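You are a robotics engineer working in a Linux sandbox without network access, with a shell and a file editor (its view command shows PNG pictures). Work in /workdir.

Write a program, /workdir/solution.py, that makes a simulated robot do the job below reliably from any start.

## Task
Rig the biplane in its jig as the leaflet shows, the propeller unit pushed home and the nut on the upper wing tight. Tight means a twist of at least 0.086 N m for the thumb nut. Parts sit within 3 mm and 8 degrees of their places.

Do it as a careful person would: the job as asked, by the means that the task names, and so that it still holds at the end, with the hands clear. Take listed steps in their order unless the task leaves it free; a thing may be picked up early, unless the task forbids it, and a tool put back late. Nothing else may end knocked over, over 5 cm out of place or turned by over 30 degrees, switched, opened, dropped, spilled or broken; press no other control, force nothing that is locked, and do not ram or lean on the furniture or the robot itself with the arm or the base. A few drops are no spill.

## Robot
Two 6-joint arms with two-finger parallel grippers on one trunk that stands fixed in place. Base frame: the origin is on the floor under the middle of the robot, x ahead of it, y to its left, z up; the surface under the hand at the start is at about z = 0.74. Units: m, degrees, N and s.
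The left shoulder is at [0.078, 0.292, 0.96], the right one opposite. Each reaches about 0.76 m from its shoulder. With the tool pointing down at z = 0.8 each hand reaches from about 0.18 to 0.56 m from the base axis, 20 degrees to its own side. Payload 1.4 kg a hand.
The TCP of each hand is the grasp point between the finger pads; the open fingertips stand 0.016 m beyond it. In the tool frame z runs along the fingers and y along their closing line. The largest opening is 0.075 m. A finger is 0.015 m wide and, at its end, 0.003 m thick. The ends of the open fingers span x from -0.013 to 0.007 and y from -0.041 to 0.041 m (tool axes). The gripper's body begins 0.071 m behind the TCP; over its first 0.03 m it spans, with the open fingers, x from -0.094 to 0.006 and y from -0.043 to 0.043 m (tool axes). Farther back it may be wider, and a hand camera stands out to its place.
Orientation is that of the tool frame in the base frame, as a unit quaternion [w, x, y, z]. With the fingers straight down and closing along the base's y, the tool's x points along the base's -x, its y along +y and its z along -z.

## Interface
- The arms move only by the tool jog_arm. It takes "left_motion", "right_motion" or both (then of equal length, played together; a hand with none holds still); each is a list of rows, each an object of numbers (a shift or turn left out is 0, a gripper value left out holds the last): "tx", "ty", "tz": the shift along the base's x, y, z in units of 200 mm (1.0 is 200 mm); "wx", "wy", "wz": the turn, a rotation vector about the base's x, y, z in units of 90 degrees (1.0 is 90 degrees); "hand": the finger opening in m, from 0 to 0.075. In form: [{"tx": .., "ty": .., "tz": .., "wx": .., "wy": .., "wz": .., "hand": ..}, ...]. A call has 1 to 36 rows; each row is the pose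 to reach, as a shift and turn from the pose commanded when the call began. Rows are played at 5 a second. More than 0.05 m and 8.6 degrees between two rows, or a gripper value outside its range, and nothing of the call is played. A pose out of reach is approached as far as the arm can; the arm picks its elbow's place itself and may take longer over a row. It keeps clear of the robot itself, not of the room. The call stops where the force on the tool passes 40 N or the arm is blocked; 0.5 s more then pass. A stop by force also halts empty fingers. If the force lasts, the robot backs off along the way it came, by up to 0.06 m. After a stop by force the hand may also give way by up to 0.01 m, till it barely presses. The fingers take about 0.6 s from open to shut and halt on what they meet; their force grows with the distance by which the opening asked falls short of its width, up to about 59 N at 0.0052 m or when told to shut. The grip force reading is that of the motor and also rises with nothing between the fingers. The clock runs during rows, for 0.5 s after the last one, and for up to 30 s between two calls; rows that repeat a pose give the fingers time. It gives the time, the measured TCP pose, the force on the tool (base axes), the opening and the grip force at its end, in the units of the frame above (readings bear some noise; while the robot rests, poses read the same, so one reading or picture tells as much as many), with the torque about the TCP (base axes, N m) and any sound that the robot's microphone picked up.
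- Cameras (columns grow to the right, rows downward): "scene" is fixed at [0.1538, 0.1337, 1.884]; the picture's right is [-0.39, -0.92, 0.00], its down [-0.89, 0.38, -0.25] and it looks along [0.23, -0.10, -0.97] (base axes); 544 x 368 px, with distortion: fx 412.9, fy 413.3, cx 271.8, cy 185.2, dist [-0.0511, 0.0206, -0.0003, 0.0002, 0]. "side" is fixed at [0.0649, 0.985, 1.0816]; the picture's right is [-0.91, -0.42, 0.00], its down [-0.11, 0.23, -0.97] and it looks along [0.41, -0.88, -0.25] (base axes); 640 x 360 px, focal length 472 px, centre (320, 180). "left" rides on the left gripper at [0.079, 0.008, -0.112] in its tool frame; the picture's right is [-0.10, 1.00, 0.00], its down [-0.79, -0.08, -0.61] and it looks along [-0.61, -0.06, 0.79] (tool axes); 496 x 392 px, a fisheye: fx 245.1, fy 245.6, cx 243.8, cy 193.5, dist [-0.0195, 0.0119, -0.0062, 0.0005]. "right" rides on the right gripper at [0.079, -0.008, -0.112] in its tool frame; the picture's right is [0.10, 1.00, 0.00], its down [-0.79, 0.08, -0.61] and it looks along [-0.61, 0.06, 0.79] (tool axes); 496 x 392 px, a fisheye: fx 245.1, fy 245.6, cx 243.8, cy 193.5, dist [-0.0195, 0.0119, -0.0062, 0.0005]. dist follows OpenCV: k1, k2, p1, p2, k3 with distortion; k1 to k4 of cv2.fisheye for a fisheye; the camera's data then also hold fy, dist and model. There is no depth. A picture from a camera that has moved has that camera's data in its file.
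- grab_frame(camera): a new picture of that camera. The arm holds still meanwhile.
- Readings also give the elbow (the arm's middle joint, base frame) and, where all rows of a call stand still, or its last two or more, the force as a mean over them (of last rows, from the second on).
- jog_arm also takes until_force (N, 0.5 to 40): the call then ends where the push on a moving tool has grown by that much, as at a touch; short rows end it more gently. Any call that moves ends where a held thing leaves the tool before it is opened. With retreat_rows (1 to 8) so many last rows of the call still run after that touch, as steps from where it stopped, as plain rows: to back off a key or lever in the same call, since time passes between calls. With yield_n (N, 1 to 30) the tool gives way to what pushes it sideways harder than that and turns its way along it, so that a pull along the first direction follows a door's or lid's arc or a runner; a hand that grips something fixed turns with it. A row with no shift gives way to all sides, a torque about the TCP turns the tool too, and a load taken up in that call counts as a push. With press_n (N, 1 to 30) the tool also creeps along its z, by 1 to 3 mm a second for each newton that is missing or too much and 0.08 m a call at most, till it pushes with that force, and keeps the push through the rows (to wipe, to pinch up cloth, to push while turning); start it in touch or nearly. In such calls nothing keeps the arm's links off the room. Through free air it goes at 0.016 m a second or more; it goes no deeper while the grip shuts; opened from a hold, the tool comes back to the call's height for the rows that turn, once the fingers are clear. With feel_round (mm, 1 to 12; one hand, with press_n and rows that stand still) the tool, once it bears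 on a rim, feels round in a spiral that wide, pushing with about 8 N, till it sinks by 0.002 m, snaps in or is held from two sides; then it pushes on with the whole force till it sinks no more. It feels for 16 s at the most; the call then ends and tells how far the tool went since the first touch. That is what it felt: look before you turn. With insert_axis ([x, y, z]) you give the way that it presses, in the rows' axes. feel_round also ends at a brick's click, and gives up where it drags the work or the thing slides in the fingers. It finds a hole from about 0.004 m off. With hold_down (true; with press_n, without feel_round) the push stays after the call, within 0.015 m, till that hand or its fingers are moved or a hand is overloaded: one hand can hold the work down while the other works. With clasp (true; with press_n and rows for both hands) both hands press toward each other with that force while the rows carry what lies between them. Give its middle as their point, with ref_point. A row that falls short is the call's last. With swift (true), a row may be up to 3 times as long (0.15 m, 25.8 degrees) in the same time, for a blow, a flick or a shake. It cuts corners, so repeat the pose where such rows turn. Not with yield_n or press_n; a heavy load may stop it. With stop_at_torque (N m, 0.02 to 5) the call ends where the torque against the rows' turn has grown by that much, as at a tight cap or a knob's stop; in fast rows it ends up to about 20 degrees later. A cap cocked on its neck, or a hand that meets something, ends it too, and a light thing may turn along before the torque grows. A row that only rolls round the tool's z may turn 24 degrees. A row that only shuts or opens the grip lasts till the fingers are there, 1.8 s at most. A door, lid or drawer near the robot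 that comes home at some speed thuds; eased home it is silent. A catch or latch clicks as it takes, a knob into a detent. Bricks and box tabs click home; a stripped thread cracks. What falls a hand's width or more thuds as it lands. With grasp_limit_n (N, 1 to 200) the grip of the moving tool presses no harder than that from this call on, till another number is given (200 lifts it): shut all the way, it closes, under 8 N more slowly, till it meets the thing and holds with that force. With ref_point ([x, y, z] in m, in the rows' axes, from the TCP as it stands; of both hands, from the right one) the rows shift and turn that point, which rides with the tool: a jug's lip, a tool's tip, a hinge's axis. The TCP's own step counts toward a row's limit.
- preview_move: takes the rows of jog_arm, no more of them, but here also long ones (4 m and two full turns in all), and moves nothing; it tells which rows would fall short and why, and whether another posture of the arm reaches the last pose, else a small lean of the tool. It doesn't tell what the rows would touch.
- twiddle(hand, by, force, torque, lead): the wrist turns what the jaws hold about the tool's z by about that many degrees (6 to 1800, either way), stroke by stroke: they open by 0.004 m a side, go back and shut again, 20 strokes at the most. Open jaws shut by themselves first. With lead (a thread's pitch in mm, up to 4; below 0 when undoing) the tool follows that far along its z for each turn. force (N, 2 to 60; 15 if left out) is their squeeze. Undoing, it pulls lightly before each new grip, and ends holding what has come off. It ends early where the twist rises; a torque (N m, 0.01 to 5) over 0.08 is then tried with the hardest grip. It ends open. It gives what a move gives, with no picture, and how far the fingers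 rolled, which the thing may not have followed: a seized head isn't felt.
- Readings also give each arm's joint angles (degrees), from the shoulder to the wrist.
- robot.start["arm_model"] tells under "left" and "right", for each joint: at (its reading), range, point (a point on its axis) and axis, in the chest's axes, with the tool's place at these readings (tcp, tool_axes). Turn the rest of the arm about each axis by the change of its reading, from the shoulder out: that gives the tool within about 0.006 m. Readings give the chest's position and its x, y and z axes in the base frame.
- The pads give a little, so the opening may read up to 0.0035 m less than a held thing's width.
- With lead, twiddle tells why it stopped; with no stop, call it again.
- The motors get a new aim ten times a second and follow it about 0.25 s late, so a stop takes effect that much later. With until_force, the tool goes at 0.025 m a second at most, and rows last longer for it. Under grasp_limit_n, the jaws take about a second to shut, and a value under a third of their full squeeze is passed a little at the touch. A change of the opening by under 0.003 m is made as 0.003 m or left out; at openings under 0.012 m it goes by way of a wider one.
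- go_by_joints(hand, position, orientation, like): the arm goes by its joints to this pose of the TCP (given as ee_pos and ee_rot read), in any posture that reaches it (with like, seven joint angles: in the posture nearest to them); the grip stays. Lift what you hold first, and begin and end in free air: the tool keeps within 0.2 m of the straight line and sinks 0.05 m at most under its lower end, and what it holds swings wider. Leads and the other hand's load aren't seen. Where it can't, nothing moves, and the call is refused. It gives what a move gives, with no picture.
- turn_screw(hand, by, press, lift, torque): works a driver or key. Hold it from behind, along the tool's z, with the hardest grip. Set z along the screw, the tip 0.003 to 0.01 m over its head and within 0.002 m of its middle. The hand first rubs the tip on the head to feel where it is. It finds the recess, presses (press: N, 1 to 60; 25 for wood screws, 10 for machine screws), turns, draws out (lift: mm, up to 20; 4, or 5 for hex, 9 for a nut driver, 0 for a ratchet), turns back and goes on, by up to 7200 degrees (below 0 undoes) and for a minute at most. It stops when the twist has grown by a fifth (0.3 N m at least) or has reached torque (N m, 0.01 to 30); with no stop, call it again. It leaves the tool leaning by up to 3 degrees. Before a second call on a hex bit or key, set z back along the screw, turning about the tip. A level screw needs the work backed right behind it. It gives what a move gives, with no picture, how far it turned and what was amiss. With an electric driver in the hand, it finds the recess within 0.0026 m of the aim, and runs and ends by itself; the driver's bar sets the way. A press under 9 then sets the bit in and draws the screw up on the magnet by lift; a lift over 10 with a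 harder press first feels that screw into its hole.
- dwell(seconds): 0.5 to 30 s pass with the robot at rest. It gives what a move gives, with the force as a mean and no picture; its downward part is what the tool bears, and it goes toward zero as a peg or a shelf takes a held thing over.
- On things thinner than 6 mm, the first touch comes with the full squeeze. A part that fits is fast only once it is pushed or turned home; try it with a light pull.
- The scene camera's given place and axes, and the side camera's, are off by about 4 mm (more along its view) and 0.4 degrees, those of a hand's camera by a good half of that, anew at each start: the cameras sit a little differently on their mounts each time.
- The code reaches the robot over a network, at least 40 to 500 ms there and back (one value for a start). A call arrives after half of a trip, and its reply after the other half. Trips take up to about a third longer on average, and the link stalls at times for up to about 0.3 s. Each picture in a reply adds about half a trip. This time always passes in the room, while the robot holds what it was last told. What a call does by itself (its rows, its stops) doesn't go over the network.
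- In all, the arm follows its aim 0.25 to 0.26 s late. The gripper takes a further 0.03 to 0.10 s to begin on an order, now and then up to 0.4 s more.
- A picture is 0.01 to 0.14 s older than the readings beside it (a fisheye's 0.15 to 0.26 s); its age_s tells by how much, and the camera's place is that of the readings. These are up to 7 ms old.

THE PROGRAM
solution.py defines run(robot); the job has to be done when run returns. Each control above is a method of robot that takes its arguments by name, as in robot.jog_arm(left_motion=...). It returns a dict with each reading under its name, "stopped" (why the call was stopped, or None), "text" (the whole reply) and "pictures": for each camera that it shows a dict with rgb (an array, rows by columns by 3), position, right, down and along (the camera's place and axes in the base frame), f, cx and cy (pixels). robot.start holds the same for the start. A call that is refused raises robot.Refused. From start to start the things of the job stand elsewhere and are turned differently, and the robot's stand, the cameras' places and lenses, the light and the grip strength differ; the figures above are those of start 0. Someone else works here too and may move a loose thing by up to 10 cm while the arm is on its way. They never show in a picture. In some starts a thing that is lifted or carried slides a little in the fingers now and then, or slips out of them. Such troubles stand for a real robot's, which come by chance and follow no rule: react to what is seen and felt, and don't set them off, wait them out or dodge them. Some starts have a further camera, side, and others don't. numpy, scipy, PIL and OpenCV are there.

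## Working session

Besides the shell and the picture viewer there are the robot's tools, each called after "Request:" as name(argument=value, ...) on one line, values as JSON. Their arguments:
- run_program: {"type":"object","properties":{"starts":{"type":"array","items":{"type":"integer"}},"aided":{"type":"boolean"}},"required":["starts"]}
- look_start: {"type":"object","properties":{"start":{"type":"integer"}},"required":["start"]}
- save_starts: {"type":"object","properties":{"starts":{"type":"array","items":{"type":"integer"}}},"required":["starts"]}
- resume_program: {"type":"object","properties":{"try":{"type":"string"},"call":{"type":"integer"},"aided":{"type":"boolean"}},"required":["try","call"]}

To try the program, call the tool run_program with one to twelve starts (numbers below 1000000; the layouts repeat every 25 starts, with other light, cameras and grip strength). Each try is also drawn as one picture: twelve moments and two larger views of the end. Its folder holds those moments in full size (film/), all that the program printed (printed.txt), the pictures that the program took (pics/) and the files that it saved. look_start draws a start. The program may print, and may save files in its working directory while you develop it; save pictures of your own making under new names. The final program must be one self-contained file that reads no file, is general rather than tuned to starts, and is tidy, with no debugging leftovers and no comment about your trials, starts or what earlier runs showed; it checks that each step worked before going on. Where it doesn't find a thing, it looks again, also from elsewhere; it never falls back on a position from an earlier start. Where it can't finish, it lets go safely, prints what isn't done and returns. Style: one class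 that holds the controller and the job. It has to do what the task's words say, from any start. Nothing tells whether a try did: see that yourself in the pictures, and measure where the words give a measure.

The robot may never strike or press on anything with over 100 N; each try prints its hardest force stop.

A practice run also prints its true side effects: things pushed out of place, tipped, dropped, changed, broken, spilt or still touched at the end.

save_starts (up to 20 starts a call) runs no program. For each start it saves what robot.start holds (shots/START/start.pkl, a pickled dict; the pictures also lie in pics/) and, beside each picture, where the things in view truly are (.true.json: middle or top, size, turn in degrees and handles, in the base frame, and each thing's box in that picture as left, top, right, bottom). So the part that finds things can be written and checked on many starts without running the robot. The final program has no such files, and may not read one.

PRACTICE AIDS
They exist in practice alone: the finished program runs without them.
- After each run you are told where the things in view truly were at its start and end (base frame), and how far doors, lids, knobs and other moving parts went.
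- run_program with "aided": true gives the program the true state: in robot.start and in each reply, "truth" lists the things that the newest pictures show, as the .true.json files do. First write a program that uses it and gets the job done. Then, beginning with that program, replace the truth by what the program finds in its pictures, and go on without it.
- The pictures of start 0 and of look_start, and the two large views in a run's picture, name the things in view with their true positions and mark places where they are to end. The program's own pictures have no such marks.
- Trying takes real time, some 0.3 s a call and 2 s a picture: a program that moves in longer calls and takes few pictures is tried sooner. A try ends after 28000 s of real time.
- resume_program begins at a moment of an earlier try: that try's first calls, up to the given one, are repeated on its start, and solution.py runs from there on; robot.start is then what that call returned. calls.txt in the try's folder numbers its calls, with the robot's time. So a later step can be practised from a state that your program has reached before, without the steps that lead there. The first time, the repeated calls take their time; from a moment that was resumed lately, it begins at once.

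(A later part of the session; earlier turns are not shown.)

```bash
cd /workdir && cat src/a_geometry.py src/e_sense.py
```

```text
"""Rigs the wooden biplane in its jig.

Every thing on the bench has a small model made of convex solids.  One Kalman
filter holds the poses of all things and the errors of both arms and is fed
with the models' edges as found in the pictures.  Grips, views and paths are
planned on a height map, and the soft joints are nudged until a part stands
over its seat.  Lengths are in m and angles in rad, but the models are in mm.
"""
import itertools
from types import SimpleNamespace as Bag

import cv2
import numpy as np
from scipy.spatial import ConvexHull, cKDTree
from scipy.spatial.transform import Rotation

MM, DEG = 1e-3, np.pi / 180
X, Y, Z = np.eye(3)
HANDS = ("left", "right")
OTHER = {"left": "right", "right": "left"}


# ---------------------------------------------------------------- geometry

def norm(v):
    return np.linalg.norm(v, axis=-1)


def unit(v):
    return v / (norm(v)[..., None] + 1e-12)


def skew(v):
    """The matrices of the cross product with v."""
    v = np.asarray(v, float)
    m = np.zeros(v.shape + (3,))
    m[..., 2, 1], m[..., 0, 2], m[..., 1, 0] = v[..., 0], v[..., 1], v[..., 2]
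    return m - m.swapaxes(-1, -2)


def pose(place=(0, 0, 0), turn=(0, 0, 0)):
    """Poses (4 by 4) from places and rotation vectors."""
    place, turn = np.broadcast_arrays(np.asarray(place, float), np.asarray(turn, float))
    angle = np.sqrt((turn * turn).sum(-1))[..., None, None] + 1e-12
    k = skew(turn) / angle
    m = np.zeros(place.shape[:-1] + (4, 4))
    m[..., :3, :3] = np.eye(3) + np.sin(angle) * k + (1 - np.cos(angle)) * (k @ k)
    m[..., :3, 3], m[..., 3, 3] = place, 1
    return m


def turned(axis, angle):
    return pose(turn=np.multiply.outer(angle, axis))


def from_axes(x, y, z, place):
    m = pose(place + 0 * x)
    m[..., :3, :3] = np.stack([x, y, z], -1)
    return m


def upright(up):
    """The shortest turn that points a direction upward."""
    axis = np.cross(unit(np.array(up, float)), Z)
    return turned(unit(axis) if norm(axis) > 1e-6 else X, np.arctan2(norm(axis), unit(np.array(up, float))[2]))


def inverse(m):
    out = np.zeros(m.shape)
    out[..., :3, :3] = m[..., :3, :3].swapaxes(-1, -2)
    out[..., :3, 3:] = -out[..., :3, :3] @ m[..., :3, 3:]
    out[..., 3, 3] = 1
    return out


def apply(m, points):
    """Points (n by 3) or one point, moved by one pose or by many."""
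    points = np.asarray(points, float)
    if points.ndim == 1:
        return m[..., :3, :3] @ points + m[..., :3, 3]
    return points @ m[..., :3, :3].swapaxes(-1, -2) + m[..., None, :3, 3]


def rotvec(m):
    return Rotation.from_matrix(m[..., :3, :3]).as_rotvec()


def shifted(m, step):
    """The pose m, shifted and turned about its own origin by six numbers."""
    out = pose(turn=step[..., 3:]) @ m
    out[..., :3, 3] = m[..., :3, 3] + step[..., :3]
    return out


def difference(to, start):
    """The six numbers that take one pose to another."""
    return np.r_[to[:3, 3] - start[:3, 3], rotvec(to @ inverse(start))]


def lever(point):
    """Takes a shift and turn about the origin to the same about a point."""
    m = np.eye(6)
    m[:3, 3:] = -skew(point)
    return m


def pick(u, count):
    """Whole numbers under a count from numbers between -1 and 1."""
    return np.minimum((u + 1) / 2 * count, count - 1).astype(int)


def six(shift, turn):
    """Six numbers from shifts in mm and turns in degrees."""
    return np.r_[np.broadcast_to(shift, 3) * MM, np.broadcast_to(turn, 3) * DEG]


# -------------------------------------------------------------------- arms

UPPER_ARM, FOREARM, WRIST, TOOL = 0.264, (0.245, 0.06), 0.074, (0.1664, 0.044)
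JOINT_PLACES = [(0, 0, 0), (0.02, 0, 0), (0, 0, UPPER_ARM), (FOREARM[0], 0, FOREARM[1]), (WRIST, 0, 0), (0, 0, 0)]
JOINT_AXES = np.array([Z, Y, Y, Y, Z, X])
JOINT_SIGNS = {"left": np.array([-1, 1, 1, 1, 1, -1]), "right": np.array([1, 1, 1, 1, -1, 1])}
JOINT_LOW = np.array([-110, -70, -57, -85, -78, -115]) * DEG
JOINT_HIGH = np.array([110, 110, 78, 85, 78, 115]) * DEG
FLANGE = pose((TOOL[0], 0, -TOOL[1]), 90 * DEG * Y)
STIFFNESS = np.array([80, 80, 80, 10, 10, 10.0])
DEAD_BAND = np.array([0.45, 1.4, 0.9, 1.15, 1.1, 0.8]) * DEG
PULSE = np.array([0.95, 2.6, 1.5, 1.5, 1.55, 1.15]) * DEG
PULSE_GAIN = np.array([0.38, 0.7, 0.45, 0.42, 0.45, 0.42])
SCATTER = np.array([0.06, 0.2, 0.22, 0.12, 0.07, 0.07]) * DEG


def links(base, q):
    """The frames of the six links and of the tool."""
    out = [base]
    for j in range(6):
        out.append(out[-1] @ pose(JOINT_PLACES[j], q[..., j, None] * JOINT_AXES[j]))
    return np.stack(out[1:] + [out[-1] @ FLANGE], -3)


def screws(frames):
    """How the tool moves about the origin with each joint (6 by 6)."""
    axes = (frames[..., :6, :3, :3] @ JOINT_AXES[:, :, None])[..., 0]
    return np.concatenate([np.cross(frames[..., :6, :3, 3], axes), axes], -1).swapaxes(-1, -2)


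def weight_torques(frames):
    """What the arm's own weight asks of each joint."""
    masses = [(0, 0, 0, 0), (1.3, 0, 0, 0.13), (1.0, 0.12, 0, 0.03), (0.45, 0.04, 0, 0.02), (0.4, 0.02, 0, 0.02), (0.8, 0.075, 0, -0.005)]
    twists, total, out = screws(frames), 0, []
    for j in reversed(range(6)):
        force = -9.81 * masses[j][0] * Z
        moment = np.cross(apply(frames[..., j, :, :], masses[j][1:]), force)
        total = total + np.concatenate([force + 0 * moment, moment], -1)
        out.append((twists[..., j] * total).sum(-1))
    return np.stack(out[::-1], -1)


def joints_for(base, tool):
    """The joint angles of tool poses; out of reach the elbow's is beyond its range."""
    m = inverse(base) @ tool
    wrist = m[..., :3, 3] - TOOL[0] * m[..., :3, 2] - TOOL[1] * m[..., :3, 0]
    q1 = np.arctan2(wrist[..., 1], wrist[..., 0])
    m = turned(Z, -q1) @ m
    along, across = m[..., :3, 2], m[..., :3, 1]
    q5 = np.arcsin(np.clip(along[..., 1], -1, 1))
    pitch = np.arctan2(-along[..., 2], along[..., 0])
    sin, cos = np.sin(pitch), np.cos(pitch)
    level = across[..., 1] * np.cos(q5) - (across[..., 0] * cos - across[..., 2] * sin) * np.sin(q5)
    q6 = np.arctan2(across[..., 0] * sin + across[..., 2] * cos, level)
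    r = np.hypot(wrist[..., 0], wrist[..., 1]) - JOINT_PLACES[1][0] - WRIST * cos
    z = wrist[..., 2] + WRIST * sin
    forearm = np.hypot(*FOREARM)
    bend = np.arccos(np.clip((r * r + z * z - UPPER_ARM**2 - forearm**2) / (2 * UPPER_ARM * forearm), -1, 1))
    q2 = np.arctan2(r, z) - np.arctan2(forearm * np.sin(bend), UPPER_ARM + forearm * np.cos(bend))
    q3 = bend - np.arctan2(*FOREARM)
    return np.stack([q1, q2, q3, pitch - q2 - q3, q5, q6], -1)


def joint_room(q):
    """How far the joints are from the nearest end of a range."""
    return np.minimum(q - JOINT_LOW, JOINT_HIGH - q).min(-1)


class Rigger:
    """The controller of both arms and the job."""

    def __init__(self, robot):
        self.robot, self.rng = robot, np.random.default_rng(0)
        self.nodes, self.state, self.covariance = {}, np.zeros(0), np.zeros((0, 0))
        self.shapes = {name: build(entry[0]()) for name, entry in FIXTURES.items()}
        self.shapes.update({name: build(part.model(), 5) for name, part in PARTS.items()})
        self.pieces = [Bag(link=link, jaw=jaw, shape=build(solids, spacing)) for link, jaw, spacing, solids in robot_pieces()]
        self.present, self.fitted, self.arms = [], [], {}
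        start = robot.start
        self.lenses = {camera: lens_of(start["pictures"][camera]) for camera in HANDS + ("scene",)}
        self.add_node("scene", None, camera_pose(start["pictures"]["scene"]), six((5, 5, 10), 0.5))
        for hand in HANDS:
            shoulder = np.add(start["chest position"], start["arm_model"][hand]["point"][0] * (X + Y))
            self.add_node(hand + " base", None, pose(shoulder), six(12, 1))
            errors = self.add_states(np.r_[np.array([1, 1.5, 1.5, 3, 3, 3, 0.01, 0.05, 0.1, 0.3, 0.4, 0.4]) * DEG, DRIFT])
            self.state[errors][6:12] = np.array([0, 0.05, 0.1, 0.6, 0.7, 0.5]) * DEG
            self.arms[hand] = Bag(base=pose(shoulder), errors=errors, q=None, command=None, width=OPEN, opening=OPEN, load=None,
                                  grip=None, bias=np.zeros(6), band=DEAD_BAND.copy(), pulses=np.array([PULSE, PULSE]))
            mount = inverse(self.read_pose(start, hand)) @ camera_pose(start["pictures"][hand])
            self.add_node(hand, hand + " tool", mount, six(1.8, 0.22))
        self.note(start)
        for name in self.shapes:
            self.add_node(name, None, pose(), six(1, 1))

    # ---- what is believed

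    def add_states(self, sigmas):
        span = slice(len(self.state), len(self.state) + len(sigmas))
        self.state = np.r_[self.state, 0 * sigmas]
        self.covariance = np.pad(self.covariance, (0, len(sigmas)))
        self.covariance[span, span] = np.diag(sigmas**2)
        return span

    def learn(self, before, rows, misses, weights):
        """A step of the filter's iterated update.  Gives the covariance that it would leave."""
        weighted = rows.T * weights
        learnt = np.linalg.solve(np.eye(len(before)) + self.covariance @ weighted @ rows, self.covariance)
        self.state = before + learnt @ weighted @ (misses + rows @ (self.state - before))
        return (learnt + learnt.T) / 2

    def add_node(self, name, parent, anchor, sigmas):
        self.nodes[name] = Bag(parent=parent, anchor=anchor, span=self.add_states(sigmas))

    def put(self, name, place, sigmas, parent=None):
        """Starts anew with the belief that a thing is at a pose, lying still or riding with a parent."""
        node = self.nodes[name]
        node.parent, node.anchor = parent, place if parent is None else inverse(self.where(parent)) @ place
        self.state[node.span], self.covariance[node.span], self.covariance[:, node.span] = 0, 0, 0
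        self.loosen(name, sigmas)
        if name not in self.present:
            self.present.append(name)

    def loosen(self, name, sigmas):
        """Allows for a thing having shifted and turned about its middle."""
        node = self.nodes[name]
        middle = self.shapes[name].middle if name in self.shapes else np.zeros(3)
        root = lever(-node.anchor[:3, :3] @ middle) * sigmas
        self.covariance[node.span, node.span] += root @ root.T

    def forget(self, name):
        if name in self.present:
            self.present.remove(name)

    def held(self):
        return [arm.load for arm in self.arms.values()]

    def flex(self, hand, q):
        """How far the links truly are from the motors' angles."""
        offset, sag, drift = self.state[self.arms[hand].errors].reshape(3, 6)
        return offset + drift + sag * weight_torques(links(np.eye(4), q + offset))

    def frames(self, hand, q=None):
        q = self.arms[hand].q if q is None else q
        return links(self.where(hand + " base"), q + self.flex(hand, q))

    def reach(self, hand, tools):
        """The motors' angles that truly bring the tool to poses."""
        q = joints_for(self.where(hand + " base"), tools)
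        return q - self.flex(hand, q - self.state[self.arms[hand].errors][:6])

    def where(self, name):
        if name.endswith(" tool"):
            return self.frames(name.split()[0])[6]
        node = self.nodes[name]
        own = shifted(node.anchor, self.state[node.span])
        return own if node.parent is None else self.where(node.parent) @ own

    def slopes(self, name):
        """How a thing shifts and turns about the origin with the filter's state."""
        if name is None:
            return np.zeros((6, len(self.state)))
        if name.endswith(" tool"):
            hand = name.split()[0]
            frames, out = self.frames(hand), self.slopes(hand + " base")
            twists = screws(frames)
            out[:, self.arms[hand].errors] = np.hstack([twists, twists * weight_torques(frames), twists])
            return out
        node = self.nodes[name]
        out, axes = self.slopes(node.parent), np.eye(3) if node.parent is None else self.where(node.parent)[:3, :3]
        out[:, node.span] = lever(-self.where(name)[:3, 3]) @ np.kron(np.eye(2), axes)
        return out

    def middle(self, name):
        return apply(self.where(name), self.shapes[name].middle)

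    def doubt(self, name, reference="jig", covariance=None):
        """By how much a thing or a tool may be off from where it is believed to be beside another."""
        point, radius = (self.middle(name), self.shapes[name].radius) if name in self.shapes else (self.where(name)[:3, 3], 0.03)
        slopes = np.r_[1, 1, 1, [0.6 * radius] * 3][:, None] * (lever(point) @ (self.slopes(name) - self.slopes(reference)))
        return np.sqrt(np.trace(slopes @ (self.covariance if covariance is None else covariance) @ slopes.T))

    @staticmethod
    def read_pose(reply, hand):
        return pose(reply[hand + "_ee_pos"], Rotation.from_quat(np.roll(reply[hand + "_ee_rot"], -1)).as_rotvec())

    def note(self, reply):
        """Takes in the readings of a reply."""
        for hand, arm in self.arms.items():
            q = (np.delete(reply[hand + "_joint angles"], 2) - [0, 0, 90, 0, 90, 0]) * JOINT_SIGNS[hand] * DEG
            frames, weights = links(arm.base, q), 1 / six(0.1, 0.05)
            system = np.vstack([weights[:, None] * (lever(frames[6, :3, 3]) @ screws(frames)), np.eye(6) / (0.035 * DEG)])
            misses = np.r_[weights * difference(self.read_pose(reply, hand), frames[6]), np.zeros(6)]
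            self.assume(hand, q + np.linalg.lstsq(system, misses, rcond=None)[0])
            arm.width = reply[hand + "_gripper_width"]

    def assume(self, hand, q):
        """Has the arm at these angles; what was learnt about its last posture fades with the way."""
        arm = self.arms[hand]
        way = 0 if arm.q is None else norm(q - arm.q)
        arm.q, drift = q, slice(arm.errors.stop - 6, arm.errors.stop)
        kept = np.exp(-way / 0.8 - 0.1 * min(way / (0.1 * DEG), 1)**2)
        self.state[drift] *= kept
        self.covariance[drift] *= kept
        self.covariance[:, drift] *= kept
        self.covariance[drift, drift] += np.diag(DRIFT**2) * (1 - kept**2)
        self.loosen(hand + " base", six(0.3, 0) * np.sqrt(way))

    def jolt(self, hand, size):
        """Allows for an arm having given way."""
        drift = slice(self.arms[hand].errors.stop - 6, self.arms[hand].errors.stop)
        self.covariance[drift, drift] += np.diag(size * DRIFT)**2

    # ---- seeing

    def arm_bodies(self, hand):
        frames, half = self.frames(hand), self.arms[hand].width / 2
        return [(piece.shape, frames[piece.link] @ pose(piece.jaw * half * Y)) for piece in self.pieces]

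    def bodies(self):
        """The shapes and poses of all that is known, and which of them have no edges to rely on."""
        bodies = [(self.shapes[name], self.where(name)) for name in self.present] + self.arm_bodies("left") + self.arm_bodies("right")
        return bodies, [i for i in range(len(bodies)) if i >= len(self.present) or self.present[i] == "leaflet"]

    def edges_of(self, camera, names, spacing):
        bodies, vague = self.bodies()
        wanted = [self.present.index(name) for name in names]
        return outline(bodies, wanted, self.lenses[camera], self.where(camera), spacing, [i for i in vague if i not in wanted])

    def edge_rows(self, camera, edges):
        """The edge points' pixels as now believed, and how they move along their normals with the state."""
        groups = [(edges.body == i, self.present[i]) for i in np.unique(edges.body)]
        points = np.zeros_like(edges.point)
        for k, name in groups:
            points[k] = apply(self.where(name), edges.point[k])
        pixels, slopes = edge_slopes(self.lenses[camera], self.where(camera), points, edges.normal)
        rows, eye = np.zeros((len(points), len(self.state))), self.slopes(camera)
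        for k, name in groups:
            rows[k] = slopes[k] @ (self.slopes(name) - eye)
        return pixels, slopes, rows

    def edge_noise(self, camera, edges, sigma=0.5):
        return (sigma**2 + (0.3 * MM * self.lenses[camera].focal[0] / edges.depth)**2) / edges.weight

    def shoot(self, camera):
        """Takes a picture; again, with new readings, if the arm has crept on since the last ones."""
        for _ in range(3):
            picture, arm = self.robot.grab_frame(camera=camera)["pictures"][camera], self.arms.get(camera)
            if not arm or norm((links(arm.base, arm.q)[6] @ self.nodes[camera].anchor)[:3, 3] - picture["position"]) < 1.7 * MM:
                break
            self.note(self.robot.dwell(seconds=0.5))
        return Bag(camera=camera, lens=self.lenses[camera], image=picture["rgb"].astype(np.float32), tint=np.zeros(3), seen={})

    def render(self, shot, stride, name=None):
        """Pixels on a grid, all over the picture or round one thing, and what they are believed to show."""
        low, high = np.zeros(2), shot.lens.size
        if name:
            corners = project(shot.lens, apply(inverse(self.where(shot.camera)) @ self.where(name), self.shapes[name].corners))
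            low, high = np.clip([corners.min(0), corners.max(0) + 1], 0, high)
            stride = max(stride, int(np.sqrt(np.prod(high - low) / 3000)))
        pixels = np.stack(np.meshgrid(*(np.arange(int(a), int(b), stride) for a, b in zip(low, high))), -1)
        bodies, vague = self.bodies()
        hit = cast(bodies, self.where(shot.camera), rays_of(shot.lens, pixels.reshape(-1, 2)))
        hit.pixel, hit.grid, hit.area = pixels.reshape(-1, 2), pixels.shape[:2], stride**2
        hit.vague = np.isin(hit.body, vague) | ~in_picture(shot.lens, hit.pixel)
        hit.seen = tone(shot.image[hit.pixel[:, 1], hit.pixel[:, 0]]) - shot.tint
        return hit

    def balance(self, shot):
        """Finds the picture's brightness and colour cast."""
        hit = self.render(shot, 11)
        usable = (hit.body >= 0) & ~hit.vague
        if usable.sum() > 10:
            shot.tint = shot.tint + np.median(hit.seen[usable] - tone(hit.colour[usable]), 0)

    def fit(self, shot, names, least=0.3):
        """Fits things' edges to a picture and, if they fit well enough, learns from it.  Gives how well."""
        camera, before, covariance = shot.camera, self.state.copy(), self.covariance
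        scale = 1
        for _ in range(3):
            edges = self.edges_of(camera, names, 9)
            if len(edges.depth) < 6:
                break
            _, slopes, _ = self.edge_rows(camera, edges)
            relative = self.slopes(names[0]) - self.slopes(camera)
            loose = relative @ covariance @ relative.T
            spread = scale * np.sqrt(np.mean(((slopes @ loose) * slopes).sum(1)))
            if spread < 0.8:
                break
            step = best_step(match(shot.image, edges, int(min(3 * spread + 3, 48)), shot.tint), slopes, scale**2 * loose, self.rng)
            self.state = self.state + covariance @ relative.T @ np.linalg.solve(loose + 1e-12 * np.eye(6), step)
            if spread < 4:
                break
            scale *= 0.3
        for reach, sigmas in ((5, (2, 1.4, 1)), (3, (1, 0.7, 0.6))):
            edges = self.edges_of(camera, names, 5)
            if len(edges.depth) < 6:
                self.state = before
                return None
            match(shot.image, edges, reach, shot.tint)
            for sigma in sigmas:
                pixels, _, rows = self.edge_rows(camera, edges)
                miss, sure = choose(edges, ((pixels - edges.pixel) * edges.normal).sum(1), sigma)
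                learnt = self.learn(before, rows, miss, sure / self.edge_noise(camera, edges, sigma))
        counts = np.minimum(edges.contrast / 0.4, 1) * edges.weight
        for i in np.unique(edges.body):
            k = edges.body == i
            shot.seen[self.present[i]] = Bag(count=counts[k].sum(), fit=counts[k] @ sure[k] / (counts[k].sum() + 1e-9))
        quality = counts @ sure / (counts.sum() + 1)
        if quality >= least:
            self.covariance = learnt
        else:
            self.state = before
        return quality

    def find_fingers(self, shot):
        """Learns how a hand's camera sits from where it sees the rims of the fingers."""
        hand, before = shot.camera, self.state.copy()
        rims = np.array(FINGER_RIMS) * MM + self.arms[hand].width / 2 * Y
        rims = np.concatenate([rims, rims[:, ::-1] * [1, -1, 1]])
        points = apply(self.where(hand + " tool"), np.linspace(rims[:, :-1], rims[:, 1:], 9).reshape(9, -1, 3))
        middles = (points[1:] + points[:-1]).reshape(-1, 3) / 2
        sides = np.tile([tone(np.array(PAINTS["robot"])), [np.nan] * 3], (len(middles), 1, 1))
        for reach, sigma in ((9, 3), (6, 2), (4, 1.2), (3, 0.8)):
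            ways = np.diff(project(shot.lens, apply(inverse(self.where(hand)), points)), axis=0).reshape(-1, 2)
            normals = unit(ways)[:, ::-1] * [-1, 1]
            pixels, slopes = edge_slopes(shot.lens, self.where(hand), middles, normals)
            edges = match(shot.image, Bag(pixel=pixels, normal=normals, length=8 * norm(ways), sides=sides), reach, shot.tint)
            miss, sure = choose(edges, np.zeros(len(pixels)), sigma)
            learnt = self.learn(before, slopes @ (self.slopes(hand + " tool") - self.slopes(hand)), miss, sure / sigma**2)
        self.covariance = learnt

    def look(self, camera):
        """Takes a picture and learns from all the things that it shows."""
        shot = self.shoot(camera)
        self.balance(shot)
        parts = [name for name in self.present if name in PARTS]
        for name in parts:
            self.loosen(name, six(0.04, 0.03))
        doubts = {name: self.doubt(name) for name in self.present if name != "jig"}
        steady = ["jig"] + [name for name in doubts if doubts[name] < 1.5 * MM and name not in self.held() + ["leaflet"]]
        shot.quality = self.fit(shot, steady, 0.35)
        if shot.quality is not None and shot.quality < 0.35 and camera in HANDS:
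            self.jolt(camera, 3)
            shot.quality = self.fit(shot, steady)
        self.balance(shot)
        for name in sorted(doubts, key=lambda name: name in PARTS):
            if name not in steady:
                self.fit(shot, [name], 0.4)
        for name in parts:
            if name in shot.seen and shot.seen[name].count > 8 and (shot.seen[name].fit < 0.35 or name in self.held()):
                self.refit(shot, name)
        return shot

    def refit(self, shot, name):
        """Tries whether a part fits a picture clearly better if it is taken to have moved."""
        covariance, seen = self.covariance.copy(), shot.seen[name]
        least = max(1.25 * seen.fit, 0.38)
        for sigmas in (six(0.7, 1.5), six(3, 7))[:1 + (seen.fit < 0.35)]:
            self.loosen(name, sigmas)
            if (self.fit(shot, [name], least) or 0) >= least:
                return
        self.covariance, shot.seen[name] = covariance, seen

    @staticmethod
    def sees(shot, name):
        """Whether a picture bears out that a thing is where it is believed to be."""
        return name in shot.seen and shot.seen[name].count > 5 and shot.seen[name].fit > 0.3

    def evidence(self, shot, name):
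        """For each of a part's paints, how much better each pixel fits it than what lies behind; and that scene."""
        self.forget(name)
        behind = self.render(shot, 2)
        expected = tone(behind.colour).reshape(behind.grid + (3,))
        seen = tone(cv2.blur(shot.image, (2, 2), anchor=(0, 0))[::2, ::2]) - shot.tint
        usual = np.nan_to_num([mismatch(seen, np.roll(expected, (i, j), (0, 1))) for i, j in ((0, 0), (1, 0), (-1, 0), (0, 1), (0, -1))], nan=3).min(0)
        usable = ~behind.vague.reshape(behind.grid)
        return {paint: np.clip(np.minimum(usual, 6) - np.minimum(mismatch(seen, tone(0.9 * np.array(PAINTS[paint]))), 6), -4, 4) * usable
                for paint in set(self.shapes[name].paints)}, behind

    def search(self, shot, name, near=None):
        """Looks for a loose part in a picture, anywhere on the bench or near a point.  Gives whether it was found."""
        shape, part, eye = self.shapes[name], PARTS[name], self.where(shot.camera)
        evidence, behind = self.evidence(shot, name)
        spots = apply(eye, rays_of(shot.lens, behind.pixel + 0.5) * behind.depth[:, None])
        odds = np.maximum(cv2.blur(evidence[part.paint], (2, 2)).ravel() - 0.8, 0)**2
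        odds *= (norm(np.maximum(np.abs(spots - self.middle("bench")) - np.ptp(self.shapes["bench"].corners, axis=0) / 2, 0)) < 0.12)
        if near is not None:
            odds *= norm(spots - near) < shape.radius + 0.06
        if odds.sum() < 4:
            return False
        terrain, some = self.terrain(), self.rng.permutation(len(shape.skin))[:120]
        points, paints = shape.skin[some], shape.skin_paints[some]

        def rest(places):
            world = apply(places, points)
            places[:, 2, 3] += (np.maximum(height_at(terrain, world), TABLE) - world[..., 2]).max(1)
            return places

        def merit(places):
            pixels = np.rint(project(shot.lens, apply(inverse(eye) @ places, points)) / 2 - 0.25).astype(int)
            u, v = np.clip(pixels, 0, np.array(behind.grid[::-1]) - 1).transpose(2, 0, 1)
            return sum(evidence[paint][v[:, paints == paint], u[:, paints == paint]].sum(1) for paint in set(paints))

        choices = []
        for up in part.ups:
            n = 2500
            places = turned(Z, self.rng.uniform(0, 2 * np.pi, n)) @ upright(up)
            spot, anchor = spots[self.rng.choice(len(odds), n, p=odds / odds.sum())], self.rng.choice(points[paints == part.paint], n)
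            ray = eye[:3, 3] - spot
            for _ in range(2):
                held = (places @ np.c_[anchor, np.ones(n)][..., None])[:, :3, 0]
                lift = np.clip(held[:, 2] - spot[:, 2], 0, 0.08) / ray[:, 2]
                places[:, :3, 3] += spot + lift[:, None] * ray - held
                places = rest(places)
            for size in (1, 0.6, 0.35, 0.2):
                elite = places[np.argsort(-merit(places))[:30]]
                steps = self.rng.normal(size=(360, 6)) * six((5, 5, 0), (5, 5, 12)) * size
                centred = shifted(np.repeat(elite, 12, 0) @ pose(shape.middle), steps) @ pose(-shape.middle)
                places = np.concatenate([elite, rest(centred)])
            choices.append(self.try_pose(shot, name, places[merit(places).argmax()], evidence))
        best = max(choices, key=lambda choice: choice.merit)
        self.forget(name)
        if best.merit > 0:
            self.put(name, best.place, six(1, 2))
            self.covariance[self.nodes[name].span, self.nodes[name].span] += best.covariance
        return best.merit > 0

    def try_pose(self, shot, name, place, evidence):
        """Fits a part from a guessed pose, leaving the beliefs about all else as they are, and rates it."""
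        span, coarse = self.nodes[name].span, max(1, norm(place[:3, 3] - self.where(shot.camera)[:3, 3]) / 0.5)
        self.put(name, place, six((3 * coarse, 3 * coarse, 1.5), (4, 4, 6)))
        state, covariance = self.state.copy(), self.covariance.copy()
        quality = self.fit(shot, [name], 0) or 0
        hit = self.render(shot, 1, name)
        own = (hit.body == self.present.index(name)) & in_picture(shot.lens, hit.pixel)
        paints, (u, v) = np.array(self.shapes[name].paints)[hit.face[own]], hit.pixel[own].T // 2
        total = sum(evidence[paint][v[paints == paint], u[paints == paint]].sum() for paint in set(paints))
        choice = Bag(place=self.where(name), covariance=self.covariance[span, span], merit=(total - 0.4 * own.sum()) * hit.area * quality)
        self.state, self.covariance = state, covariance
        return choice
```

```bash
cd /workdir && cat src/f_move.py; cat build.py; cat tools/lg.sh
```

```text
    # ---- moving

    def terrain(self, *without, extra=()):
        """The height map of the room, the fixtures and the parts that lie still."""
        room = [box(-100, 135, -480, 480, 0, 905, "grey"), box(-100, 1020, -920, 920, 0, 600, "grey")]
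        bodies = [(build(room), pose())]
        if "bench" in self.present:
            (x0, y0, _), (x1, _, _) = self.shapes["bench"].corners.min(0) / MM, self.shapes["bench"].corners.max(0) / MM
            beyond = [box(x1 + 20, x1 + 300, -900, 900, 0, 900, "grey"), box(x0 - 100, x1, y0 - 600, y0 - 25, 0, 30, "grey"),
                      box(x1 - 190, x1, y0 - 600, y0 - 50, 0, 300, "grey")]
            bodies.append((build(beyond), self.where("bench")))
        bodies += [(self.shapes[name], self.where(name)) for name in self.present if name not in list(without) + self.held()]
        return height_map(bodies + list(extra))

    def skins(self, hand, frames, width, load=True):
        """The skin points of an arm at many postures, piece by piece, the coarsest first, with their spacing."""
        for piece in sorted(self.pieces, key=lambda piece: -piece.shape.spacing):
            yield piece, frames[..., piece.link, :, :] @ pose(np.multiply.outer(piece.jaw * width / 2, Y))
        name = self.arms[hand].load
        if name and load:
            yield Bag(link=6, jaw=0, shape=self.shapes[name]), frames[..., 6, :, :] @ inverse(self.where(hand + " tool")) @ self.where(name)

    def fits(self, hand, q, terrain, margin, width=None, load=True, floor=None):
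        """Which postures keep a margin from the terrain to the sides and, unless given a floor margin, below."""
        width = max(self.arms[hand].width, self.arms[hand].opening) if width is None else width
        good = joint_room(q) > 0
        index = np.flatnonzero(good)
        frames, alive = self.frames(hand, q[index]), np.ones(len(index), bool)
        for piece, places in self.skins(hand, frames, np.broadcast_to(width, len(q))[index], load):
            if piece.link > 1 and alive.any():
                spacing, points = piece.shape.spacing, apply(places[alive], piece.shape.skin)
                below = (margin if floor is None else floor) + 0.25 * max(spacing - 5 * MM, 0)
                alive[alive] = (points[..., 2] - height_at(terrain, points, margin + 0.45 * spacing)).min(1) > below
        good[index] = alive
        return good

    def apart(self, hand, q, gap=0.025, other_q=None):
        """Which postures keep a gap from the other arm."""
        other, good = OTHER[hand], np.ones(len(q), bool)
        tree = cKDTree(np.vstack([apply(place, piece.shape.skin) for piece, place in self.skins(other, self.frames(other, other_q), np.array(OPEN))]))
        for piece, places in self.skins(hand, self.frames(hand, q), np.full(len(q), self.arms[hand].opening)):
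            shape, need = piece.shape, gap + 0.3 * piece.shape.spacing
            close = np.flatnonzero(good & (tree.query(apply(places, shape.middle))[0] < shape.radius + need))
            if len(close):
                points = apply(places[close], shape.skin[::max(1, int((0.012 / shape.spacing)**2))])
                good[close] = tree.query(points, distance_upper_bound=need)[0].min(1) >= need
        return good

    def send(self, hand, targets, opening=None, **options):
        """Plays commanded joint angles as rows.  Gives whether all were played."""
        arm, tools = self.arms[hand], []
        arm.opening = arm.opening if opening is None else opening
        for target in np.clip(targets, JOINT_LOW - 2.5 * DEG, JOINT_HIGH + 2.5 * DEG):
            ends = links(arm.base, np.array([tools[-1] if tools else arm.command, target]))[:, 6]
            step = difference(*ends)
            count = int(max(norm(step[:3]) / 0.046, norm(step[3:]) / (8 * DEG))) + 1
            tools += list(np.linspace(tools[-1] if tools else arm.command, target, count + 1)[1:])
        for first in range(0, len(tools), 36):
            batch = np.array(tools[first:first + 36])
            origin, rows = links(arm.base, arm.command)[6], []
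            for tool in links(arm.base, batch)[:, 6]:
                row = difference(tool, origin) / six(200, 90)
                rows.append(dict(zip(("tx", "ty", "tz", "wx", "wy", "wz"), map(float, row)), hand=float(arm.opening)))
            reply = self.robot.jog_arm(**{hand + "_motion": rows}, **options)
            self.note(reply)
            arm.command = batch[-1]
            if reply["stopped"] or "out of reach" in reply["text"]:
                self.resume(hand, arm.q)
                return False
        return True

    def resume(self, hand, q):
        """Goes to a posture by an absolute order, so that the commanded pose is known again."""
        arm = self.arms[hand]
        tool = links(arm.base, q)[6]
        like = np.insert(q / DEG * JOINT_SIGNS[hand] + [0, 0, 90, 0, 90, 0], 2, 0)
        turn = np.roll(Rotation.from_matrix(tool[:3, :3]).as_quat(), 1)
        try:
            self.note(self.robot.go_by_joints(hand=hand, position=tool[:3, 3].tolist(), orientation=turn.tolist(), like=like.tolist()))
            arm.command = q
        except self.robot.Refused:
            arm.command = arm.q

    def glide(self, hand, path, pace=1.0, opening=None):
        """Goes through postures, leading each joint by its friction, and comes to rest without a push left."""
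        arm, rows = self.arms[hand], []
        path = np.vstack([arm.q, path])
        tools = links(arm.base, path)[:, 6]
        lengths = [max(norm(step[:3]) / 0.036, norm(step[3:]) / (6 * DEG), np.abs(b - a).max() / (6 * DEG))
                   for step, a, b in zip(map(difference, tools[1:], tools[:-1]), path[:-1], path[1:])]
        marks = np.r_[0, np.cumsum(lengths) + 1e-9 * np.arange(1, len(path))]
        count = int(1.35 * marks[-1] / pace) + 2
        times = np.linspace(0, 1, count + 1)
        times = marks[-1] * (times - 0.3 * np.sin(2 * np.pi * times) / np.pi)
        goals = np.stack([np.interp(times, marks, joint) for joint in path.T], 1)
        ahead = np.clip(np.diff(goals, axis=0) / np.diff(times)[:, None] * min(marks[-1], 1) / (0.3 * DEG), -1, 1)
        rows = goals[1:] + arm.bias + ahead * arm.band
        done = self.send(hand, list(rows) + [rows[-1]] * 2 + [path[-1] + arm.bias], opening)
        if done:
            self.learn_friction(hand, path[-1], ahead[-1] * (np.abs(path[-1] - path[-2]) > 1 * DEG))
        return done

    def learn_friction(self, hand, goal, ways):
        """Corrects the leads by how far the joints that ran these ways fell short of a goal."""
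        arm = self.arms[hand]
        short = np.clip(goal - arm.q, -1 * DEG, 1 * DEG) * (np.abs(ways) > 0.99)
        arm.bias = arm.bias + 0.2 * short
        arm.band = np.clip(arm.band + 0.2 * short * ways, 0.5 * DEAD_BAND, 2 * DEAD_BAND)

    def route_is_free(self, hand, path, terrain, margin, care):
        """Whether a path of postures is free, with a margin that narrows toward its two ends, the more with less care."""
        q = np.vstack([np.linspace(a, b, int(np.abs(b - a).max() / (1.2 * DEG)) + 2) for a, b in zip(path[:-1], path[1:])])
        tips = self.frames(hand, q)[:, 6, :3, 3]
        ends = np.minimum(norm(tips - tips[0]), norm(tips - tips[-1]))
        near, far = q[(ends > 0.008 / care) & (ends <= 0.05)], q[ends > 0.05]
        return (self.fits(hand, far, terrain, margin * care).all() and self.fits(hand, near, terrain, 0.002 * care).all()
                and self.apart(hand, far[::2], 0.02 * care).all() and self.apart(hand, near[::2], 0.012 * care**2).all())

    def travel(self, hand, goal):
        """Goes to a posture by a free way.  Gives whether it got there."""
        terrain = self.terrain()
        start, margin = self.arms[hand].q, 0.012 + min(2 * self.doubt(hand + " tool"), 0.03)
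        back, home = np.array([0, -1, 0.2, 0.8, 0, 0]), PARKED * [np.sign(self.arms[hand].base[1, 3]), 1, 1, 1, 1, 1]
        for care, attempt in itertools.product((1, 0.5), range(70)):
            vias = []
            if attempt:
                wild = min(attempt / 30, 1.5) * (attempt > 4)
                for end in (start, goal):
                    via = end + back * DEG * (5 * attempt if attempt <= 4 else self.rng.uniform(4, 30)) + self.rng.normal(size=6) * 8 * DEG * wild
                    vias.append(np.clip(via, JOINT_LOW + 0.02, JOINT_HIGH - 0.02))
                if attempt > 20 and attempt % 2:
                    vias.insert(1, np.r_[np.mean(vias, 0)[0], home[1:4], np.mean(vias, 0)[4:]] + self.rng.normal(size=6) * 8 * DEG)
            if self.route_is_free(hand, [start] + vias + [goal], terrain, margin, care):
                return self.glide(hand, vias + [goal])
        return False

    def park(self, hand):
        home = PARKED * [np.sign(self.arms[hand].base[1, 3]), 1, 1, 1, 1, 1]
        return norm(self.arms[hand].q - home) < 0.1 or self.travel(hand, home)

    def clear(self, hand):
        """Gets the other arm out of a hand's way, if need be after this one."""
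        return self.park(OTHER[hand]) or self.park(hand) and self.park(OTHER[hand])

    def viewpoints(self, hand, target, names, reference="jig", distances=(0.13, 0.22)):
        """Free postures for a hand's camera to look at a point, those first that would tell most about some things."""
        n, arm, terrain = 2500, self.arms[hand], self.terrain()
        offset = target - arm.base[:3, 3]
        turns = (turned(Z, np.arctan2(offset[1], offset[0])) @ turned(Y, self.rng.uniform(10, 120, n) * DEG)
                 @ turned(Z, self.rng.uniform(-70, 70, n) * DEG) @ turned(X, self.rng.uniform(-115, 115, n) * DEG) @ FLANGE)
        rays = unit(np.c_[self.rng.uniform(-0.45, 0.45, n), self.rng.uniform(-0.65, -0.15, n), np.ones(n)])
        local = apply(self.nodes[hand].anchor, rays * self.rng.uniform(*distances, n)[:, None])
        turns[:, :3, 3] = target - (turns[:, :3, :3] @ local[..., None])[..., 0]
        q = self.reach(hand, turns)
        q = q[joint_room(q) > 4 * DEG][:900]
        q = q[self.fits(hand, q, terrain, 0.014 + min(2 * self.doubt(hand + " tool"), 0.03))][:150]
        q = q[self.apart(hand, q, 0.04)][:30]
        return q[np.argsort(self.doubts_from(hand, q, target, names, reference) * (1 + 0.04 * norm(q - arm.q)))]

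    def doubts_from(self, hand, postures, target, names, reference):
        """The doubt about some things near a point that would be left after a look from each posture."""
        nearby = [name for name in self.present if name in names + [reference]
                  or name not in ("bench", "leaflet") and norm(self.middle(name) - target) < 0.2]
        arm, doubts = self.arms[hand], []
        here, state, covariance = arm.q, self.state, self.covariance
        for posture in postures:
            self.state, self.covariance, arm.q = state.copy(), covariance.copy(), here
            self.assume(hand, posture)
            learnt = self.forecast(hand, nearby)
            doubts.append(sum(self.doubt(name, reference, learnt) for name in names))
        self.state, self.covariance, arm.q = state, covariance, here
        return np.array(doubts)

    def forecast(self, camera, names):
        """The covariance that a picture of these things would leave."""
        edges = self.edges_of(camera, names, 10)
        if not len(edges.depth):
            return self.covariance
        rows = self.edge_rows(camera, edges)[2]
        weighted = rows.T * np.minimum(edges.contrast / 0.5, 1)**2 / self.edge_noise(camera, edges)
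        return np.linalg.solve(np.eye(len(self.state)) + self.covariance @ weighted @ rows, self.covariance)

    def view(self, hand, target, names, **options):
        """Brings a hand's camera to a good place for a look at a point.  Gives whether it got there."""
        self.arms[hand].opening = OPEN if self.arms[hand].load is None else 0
        return any(self.travel(hand, q) for q in self.viewpoints(hand, target, names, **options)[:4])

import glob,sys
src=''.join(open(f).read() for f in sorted(glob.glob('/workdir/src/[a-x]_*.py')))
open('/workdir/lib/core.py','w').write(src)
if len(sys.argv)>1 and sys.argv[1]=='final': open('/workdir/solution.py','w').write(src)
else: open('/workdir/solution.py','w').write(src+open('/workdir/src/z_dev.py').read()+(open(sys.argv[1]).read() if len(sys.argv)>1 else ''))
#!/bin/bash
# lg.sh run [from] [to] : log without looks and nudges
f=$(ls -d /workdir/runs/$1* | head -1)/log.txt
awk -v a=${2:-0} -v b=${3:-999999} '{ if (match($0,/^\[[0-9]+\]/)) n=substr($0,2,RLENGTH-2)+0; if (n>=a && n<=b) print }' $f | grep -v -e "${V:-look \|nudge\|swing lead}" | cut -c1-${W:-180}
```

```bash
cd /workdir && cat src/b_models.py
```

```text
# ------------------------------------------------------------------ models

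PAINTS = dict(
    green=(100, 140, 112), mdf=(200, 145, 85), burnt=(62, 34, 20), grey=(66, 66, 74), red=(205, 62, 55),
    cream=(240, 235, 210), blue=(52, 92, 190), birch=(215, 180, 120), walnut=(130, 75, 35), yellow=(225, 195, 40),
    steel=(190, 190, 195), orange=(225, 110, 35), black=(40, 40, 42), hole=(30, 22, 20), paper=(225, 222, 215),
    robot=(80, 77, 77))
BOTH = (-1, 1)


def hull(points, paint, side=None, axis=2):
    """A convex solid; its faces that don't look along the axis may have another paint."""
    return np.array(points, float), paint, side, axis


def prism(outline, a, b, paint, side=None, axis=2):
    return hull([np.insert(np.array(p, float), axis, h) for h in (a, b) for p in outline], paint, side, axis)


def box(x0, x1, y0, y1, z0, z1, paint, side=None, axis=2):
    return hull(list(itertools.product((x0, x1), (y0, y1), (z0, z1))), paint, side, axis)


def ring(u, v, r, n=12):
    return [(u + r * np.cos(a), v + r * np.sin(a)) for a in (np.arange(n) + 0.5) * 2 * np.pi / n]


def oblong(u, v, du, dv):
    return [(u + i * du, v + j * dv) for i in BOTH for j in BOTH]


def mirrored(outline):
    return [(u, k * v) for u, v in outline for k in BOTH]


def rod(u, v, r, a, b, paint, axis=2, n=8):
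    return prism(ring(u, v, r, n), a, b, paint, None, axis)


def mark(outline, level, paint, axis=2):
    """A patch of paint, or a hole's mouth, on a face."""
    return prism(outline, level - 0.03, level + 0.03, paint, "flat", axis)


def bench():
    return [box(-150, 332, -469, 488.6, -25, 0, "green")]


def jig():
    plate, top, post, thick, wide, notch, ears = 8.6, 44.8, 80, 3, 16, 58.4, 63.5
    solids = [box(-68, 135.7, -110, 110, 0, plate, "mdf"),
              box(post - thick, post + thick, -wide, wide, plate, notch, "mdf", "burnt", 0)]
    for k in BOTH:
        solids += [box(-24, 24, k * 50, k * 60, plate, top, "mdf", "burnt", 1),
                   rod(-12, k * 55, 1.8, top, 52.6, "steel"),
                   prism([(k * 5.9, notch), (k * wide, notch), (k * wide, ears), (k * 10.3, ears)], post - thick, post + thick, "mdf", "burnt", 0)]
        solids += [mark(ring(0, 26.8, 9.1, 14), k * y, "burnt", 1) for y in (50, 60)]
        solids += [mark(ring(x, k * 100, 3.6, 8), plate, "steel") for x in (-58, 126)]
    return solids


def rack():
    x0, x1, plate = -32.8, 201.3, 4.9
    return [box(x0, x1, -69.8, 69.8, 0, plate, "grey")] + [box(x0, x1, k * 32, k * 40, plate, 14.7, "grey") for k in BOTH]


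def stand():
    plate, x0, x1, wide, top = 4.7, -26.8, -18.8, 22, 43.6
    solids = [box(-90.8, 79.1, -46, 46, 0, plate, "grey"), box(x0, x1, -wide, wide, plate, top, "grey"),
              box(54.1, 60, -16, 16, plate, 58.4, "grey")]
    for k in BOTH:
        solids += [box(x0, x1, k * 13.9, k * wide, top, 50.6, "grey"), mark(ring(-10.9, k * 32.1, 3.2, 8), plate, "steel")]
    return solids


def tray():
    plate = 5
    return [box(-154.8, 44.7, -67.7, 67.7, 0, plate, "grey"), box(-15, 15, -56, 56, plate, 15.5, "grey"),
            box(-133.8, -115.8, -8.8, 8.8, plate, 19.6, "grey"), box(-113.8, -104, -4.8, 4.8, plate, 24.7, "grey")]


def leaflet():
    return [prism([(x + k, z) for x, z in ((-68, 0), (15, 290)) for k in (0, 3)], -211, 211, "paper", None, 1)]


def wing(paint):
    return prism(mirrored([(-26, 128), (-20, 137), (-6, 140), (14, 138), (26, 130)]), 0, 4, paint)


def lower_wing():
    top, middle, span, long, inner, socket, slot, wide = 4, -2, 96, 11.5, 8.2, 11, 2, 5
    solids = [wing("red")]
    for k in BOTH:
        solids += [box(-22, 22, k * 14.7, k * 17.1, top, 8.8, "burnt"), mark(oblong(-12, k * 55, 2.2, 2.2), top, "hole")]
        for j in BOTH:
            solids += [box(middle - long, middle + long, k * span + j * slot, k * span + j * wide, top, socket, "burnt"),
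                       box(middle + j * inner, middle + j * long, k * span - slot, k * span + slot, top, socket, "birch", "burnt")]
    return solids


def upper_wing():
    top = 4
    solids = [wing("cream")]
    for k in BOTH:
        solids += [mark(oblong(k * 9, 0, 2.2, 2.2), top, "hole"), mark(oblong(2, k * 96, 8.4, 1.9), top, "hole"),
                   mark([(-24, k * 48.5), (-24, k * 59.8), (24.3, k * 79.5), (24.3, k * 68)], top, "red")]
    return solids


def tailplane():
    top = 3
    return [prism(mirrored([(-19, 16.3), (-12.2, 46), (-2.2, 54), (11.8, 54), (19, 46)]), 0, top, "red"),
            mark(oblong(0, 0, 6.4, 1.6), top, "hole")] + [mark(oblong(k * 13, 0, 1.6, 1.6), top, "hole") for k in BOTH]


def fuselage():
    nose, kink, waist, boom, end, wide, slim, top, belly, deck, under = -57.9, -42.5, 38, 72.3, 135, 13, 7.7, 28, -4.9, 24.4, 10.2
    notch, lip, tail, axle, low, track = 26.2, 27.8, 116, -44, -23, 32
    sides = [[(nose, 0), (waist, 0), (waist, top), (kink, top), (nose, 25.9)],
             [(nose, 0), (nose, -3.2), (kink, belly), (-lip, belly), (-notch, -3), (-notch, 0)],
             [(notch, 0), (notch, -3), (lip, belly), (waist, belly), (waist, 0)]]
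    solids = [prism(outline, -wide, wide, "blue", None, 1) for outline in sides]
    solids += [hull([(x, k * w, z) for x, w, *levels in ((waist, wide, belly, top), (boom, slim, under, deck)) for k in BOTH for z in levels], "blue"),
               box(boom, end, -slim, slim, under, deck, "blue"),
               rod(-13, 0, 1.9, top, 62.8, "steel"),
               hull([(x, y, z) for r, z in ((2.1, top), (2.1, 54.3), (0.7, 56.8)) for x, y in ring(5, 0, r, 8)], "birch"),
               mark(ring(29, 0, 7.5, 14), top, "grey"), mark(oblong(tail, 0, 6.4, 1.7), deck, "hole"),
               mark(oblong(0, 13, 7.2, 6.5), nose, "hole", 0),
               prism([(116.5, under), (123.5, under), (132.7, -1.2), (128.5, -1.2)], -1.5, 1.5, "walnut", None, 1)]
    for k in BOTH:
        solids += [rod(tail + k * 13, 0, 1.5, deck, 28.4, "birch", n=6), mark(oblong(-9.3, 12, 46.5, 2.1), k * wide, "cream", 1),
                   rod(axle, low, 14, k * (track - 2), k * (track + 2), "black", 1, 14),
                   mark(ring(axle, low, 8.3, 12), k * (track + 2.3), "cream", 1),
                   prism([(k * 6.5, belly), (k * 13, belly), (k * (track - 2), low + 0.5), (k * (track - 2), low - 5)], axle - 4, axle + 4, "walnut", None, 0)]
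    return solids


def strut():
    tab, wide, waist, foot, lower, upper, head = 8, 11.2, 6, 11, 24.2, 41, 53.9
    pieces = [[(6, 0), (tab, 2), (tab, foot)], [(wide, foot), (wide, 15.3), (waist, lower)], [(waist, lower), (waist, upper)],
              [(waist, upper), (wide, 50.5), (wide, head)], [(tab, head), (tab, 57.4), (6.3, 59.6)]]
    return [prism([(k * w, z) for w, z in piece for k in BOTH], -1.5, 1.5, "walnut", "burnt", 1) for piece in pieces]


def fin():
    foot, root, half = 12, 15, 1.5
    return [prism([(-13.5, root), (-5.1, 40.6), (4, 50.7), (16.1, 49.9), (21.3, 36), (18.5, root)], -half, half, "cream", None, 1),
            box(-6.6, 6.6, -half, half, 0, foot, "cream"), box(-9, 9, -half, half, foot, root, "cream")] + [
        mark(oblong(10.9, 32.4, 3.2, 15.5), k * half, "red", 1) for k in BOTH]


def propeller():
    front, half, bevel, hub, thick, pitch = -20, 10.8, 1.1, -26.5, 0.9, 0.4
    cowling = [(front / 2 + i * (-front / 2 - a), j * (half - b), k * (half - c))
               for a, b, c in bevel * (1 - np.eye(3)) for i, j, k in itertools.product(BOTH, repeat=3)]
    blades = [hull([(hub - i * pitch * w + j * thick, k * y, k * i * w) for y, w in ((3.8, 2.4), (20, 6.1), (39.7, 5.5), (48, 1.8))
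                    for i in BOTH for j in BOTH], "orange") for k in BOTH]
    spinner = hull([(x, y, z) for x, r in ((front, 4.1), (-28.5, 4.1), (-34, 1.1)) for y, z in ring(0, 0, r, 10)], "orange")
    return [hull(cowling, "steel"), prism(mirrored([(0, 6), (12.8, 6), (14, 4.7)]), -5.9, 5.9, "birch", "burnt"), spinner] + blades


def pylon():
    top = 22
    return [prism([(i * x, j * y) for x, y in ((17, 4.4), (16, 6)) for i in BOTH for j in BOTH], 0, top, "birch")] + [
        mark(oblong(k * 9, 0, 2.3, 2.3), z, "hole") for k in BOTH for z in (0, top)]


def nut():
    neck, top = 3.5, 12.8
    return [rod(0, 0, 9.9, neck, top, "yellow", n=20), rod(0, 0, 6.5, 0, neck, "yellow", n=12)] + [mark(ring(0, 0, 2.1, 8), z, "hole") for z in (0, top)]


def finger(k, *corners):
    """A piece of a finger from corners (x, inner y, outer y, z)."""
    return hull([(x, k * y, z) for x, inner, outer, z in corners for y in (inner, outer)], "robot")


FINGERTIP = np.array([(x, y, 16) for x in (-6, 7) for y in (-3, 3)]) * MM
FINGER_RIMS = [[(-6, 0.2, 14), (-13.6, 0.2, 5.4), (-17.8, 0.1, 0), (-46, 2.4, -27.2)],
               [(6.6, 24.5, -53.2), (6.4, 11.2, -21.1), (5.9, 7.3, -9.2), (6.7, 2.5, 13.9)]]


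def robot_pieces():
    """Each piece of an arm: its link (6 is the tool), its jaw, the spacing of its skin, its solids."""
    pieces = []
    for k in BOTH:
        pieces += [(6, k, 2.5, [finger(k, (7, 0, 3, 16), (-6, 0, 3, 16), (7, 0, 5.8, 0), (-18.5, 0, 5, 0))]),
                   (6, k, 6, [finger(k, (7, 0, 5.8, 0), (-18.5, 0, 5, 0), (7, 0, 14.5, -28), (-48, 2, 11, -28))]),
                   (6, k, 14, [finger(k, (8, 0, 14.5, -28), (-48, 2, 11, -28), (8, 6, 27, -56), (-94, 6, 22, -42), (-94, 6, 33, -66), (0, 6, 30, -66))])]
    camera = prism([(88, -105), (70, -119), (84, -137), (102, -123)], -19, 19, "robot", None, 1)
    return pieces + [(6, 0, 14, [box(-94, 7, -43, 43, -95, -57, "robot")]), (6, 0, 7, [camera]),
                     (6, 0, 12, [box(-15, 80, -10, 10, -133, -118, "robot")]), (6, 0, 24, [rod(-44, 0, 33, -195, -95, "robot")]),
                     (3, 0, 30, [box(-35, 105, -38, 38, -35, 75, "robot")]),
                     (2, 0, 40, [prism([(-35, -35), (-35, 35), (50, 95), (245, 95), (245, 25), (40, -35)], -40, 40, "robot", None, 1)]),
                     (1, 0, 50, [box(-38, 38, -48, 48, 60, 295, "robot")])]


def skin_of(corners, spacing):
    """Points all over a convex solid."""
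    points = []
    for triangle in corners[ConvexHull(corners).simplices]:
        n = int(2 * norm(triangle - np.roll(triangle, 1, 0)).max() / spacing) + 1
        i, j = np.triu_indices(n + 1)
        points.append(np.c_[i, j - i, n - j] / n @ triangle)
    points = np.vstack(points)
    order = np.argsort(-norm(points - corners.mean(0)))
    tree, taken, kept = cKDTree(points), np.zeros(len(points), bool), []
    for i in order:
        if not taken[i]:
            kept.append(i)
            taken[tree.query_ball_point(points[i], 0.75 * spacing)] = True
    return points[kept]


def build(solids, spacing=None):
    """Faces, edges and, given a spacing, skin points of a model."""
    shape = Bag(solids=[], paints=[], spacing=spacing and spacing * MM)
    corners, planes, edges, flat, skin = [], [], [], [], []
    for points, paint, side, axis in solids:
        points, own = points * MM, []
        for plane in ConvexHull(points).equations:
            if not any(plane[:3] @ other[:3] > 0.99999 for other in own):
                own.append(plane)
        own = np.array(own)
        on = np.abs(points @ own[:, :3].T + own[:, 3]) < 2e-6
        for a, b in itertools.combinations(range(len(own)), 2):
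            shared = np.flatnonzero(on[:, a] & on[:, b])
            if len(shared) > 1:
                along = points[shared] @ np.cross(own[a, :3], own[b, :3])
                i, j = shared[along.argmin()], shared[along.argmax()]
                if norm(points[i] - points[j]) > 0.4 * MM:
                    edges.append((len(corners) + i, len(corners) + j, len(planes) + a, len(planes) + b))
        shape.paints += [side if side in PAINTS and abs(plane[axis]) < 0.9 else paint for plane in own]
        shape.solids.append(Bag(faces=slice(len(planes), len(planes) + len(own)), points=points, flat=side == "flat"))
        flat += [side == "flat"] * len(own)
        corners += list(points)
        planes += list(own)
        if spacing and side != "flat":
            skin += [(point, paint) for point in skin_of(points, shape.spacing)]
    shape.corners, shape.edges, planes = np.array(corners), np.array(edges), np.array(planes)
    shape.normals, shape.offsets = planes[:, :3], -planes[:, 3]
    shape.colours = np.array([PAINTS[paint] for paint in shape.paints], float)
    first, second = shape.edges[:, 2:].T
    shape.sharp = ((shape.normals[first] * shape.normals[second]).sum(1) < 0.8) & ~np.array(flat)[first]
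    shape.centres = np.array([(s.points.min(0) + s.points.max(0)) / 2 for s in shape.solids])
    shape.radii = np.array([norm(s.points - c).max() for s, c in zip(shape.solids, shape.centres)])
    shape.middle = (shape.corners.min(0) + shape.corners.max(0)) / 2
    shape.radius = norm(shape.corners - shape.middle).max()
    shape.skin, shape.skin_paints = np.array([point for point, _ in skin]), np.array([paint for _, paint in skin])
    return shape




def touches(shape, points, margin):
    """Which points lie within a margin of a model."""
    flat, found = points.reshape(-1, 3), np.zeros(points.size // 3, bool)
    near = np.flatnonzero(((flat > shape.corners.min(0) - margin) & (flat < shape.corners.max(0) + margin)).all(1))
    for solid in shape.solids:
        if not solid.flat:
            found[near] |= (flat[near] @ shape.normals[solid.faces].T < shape.offsets[solid.faces] + margin).all(1)
    return found.reshape(points.shape[:-1])
```

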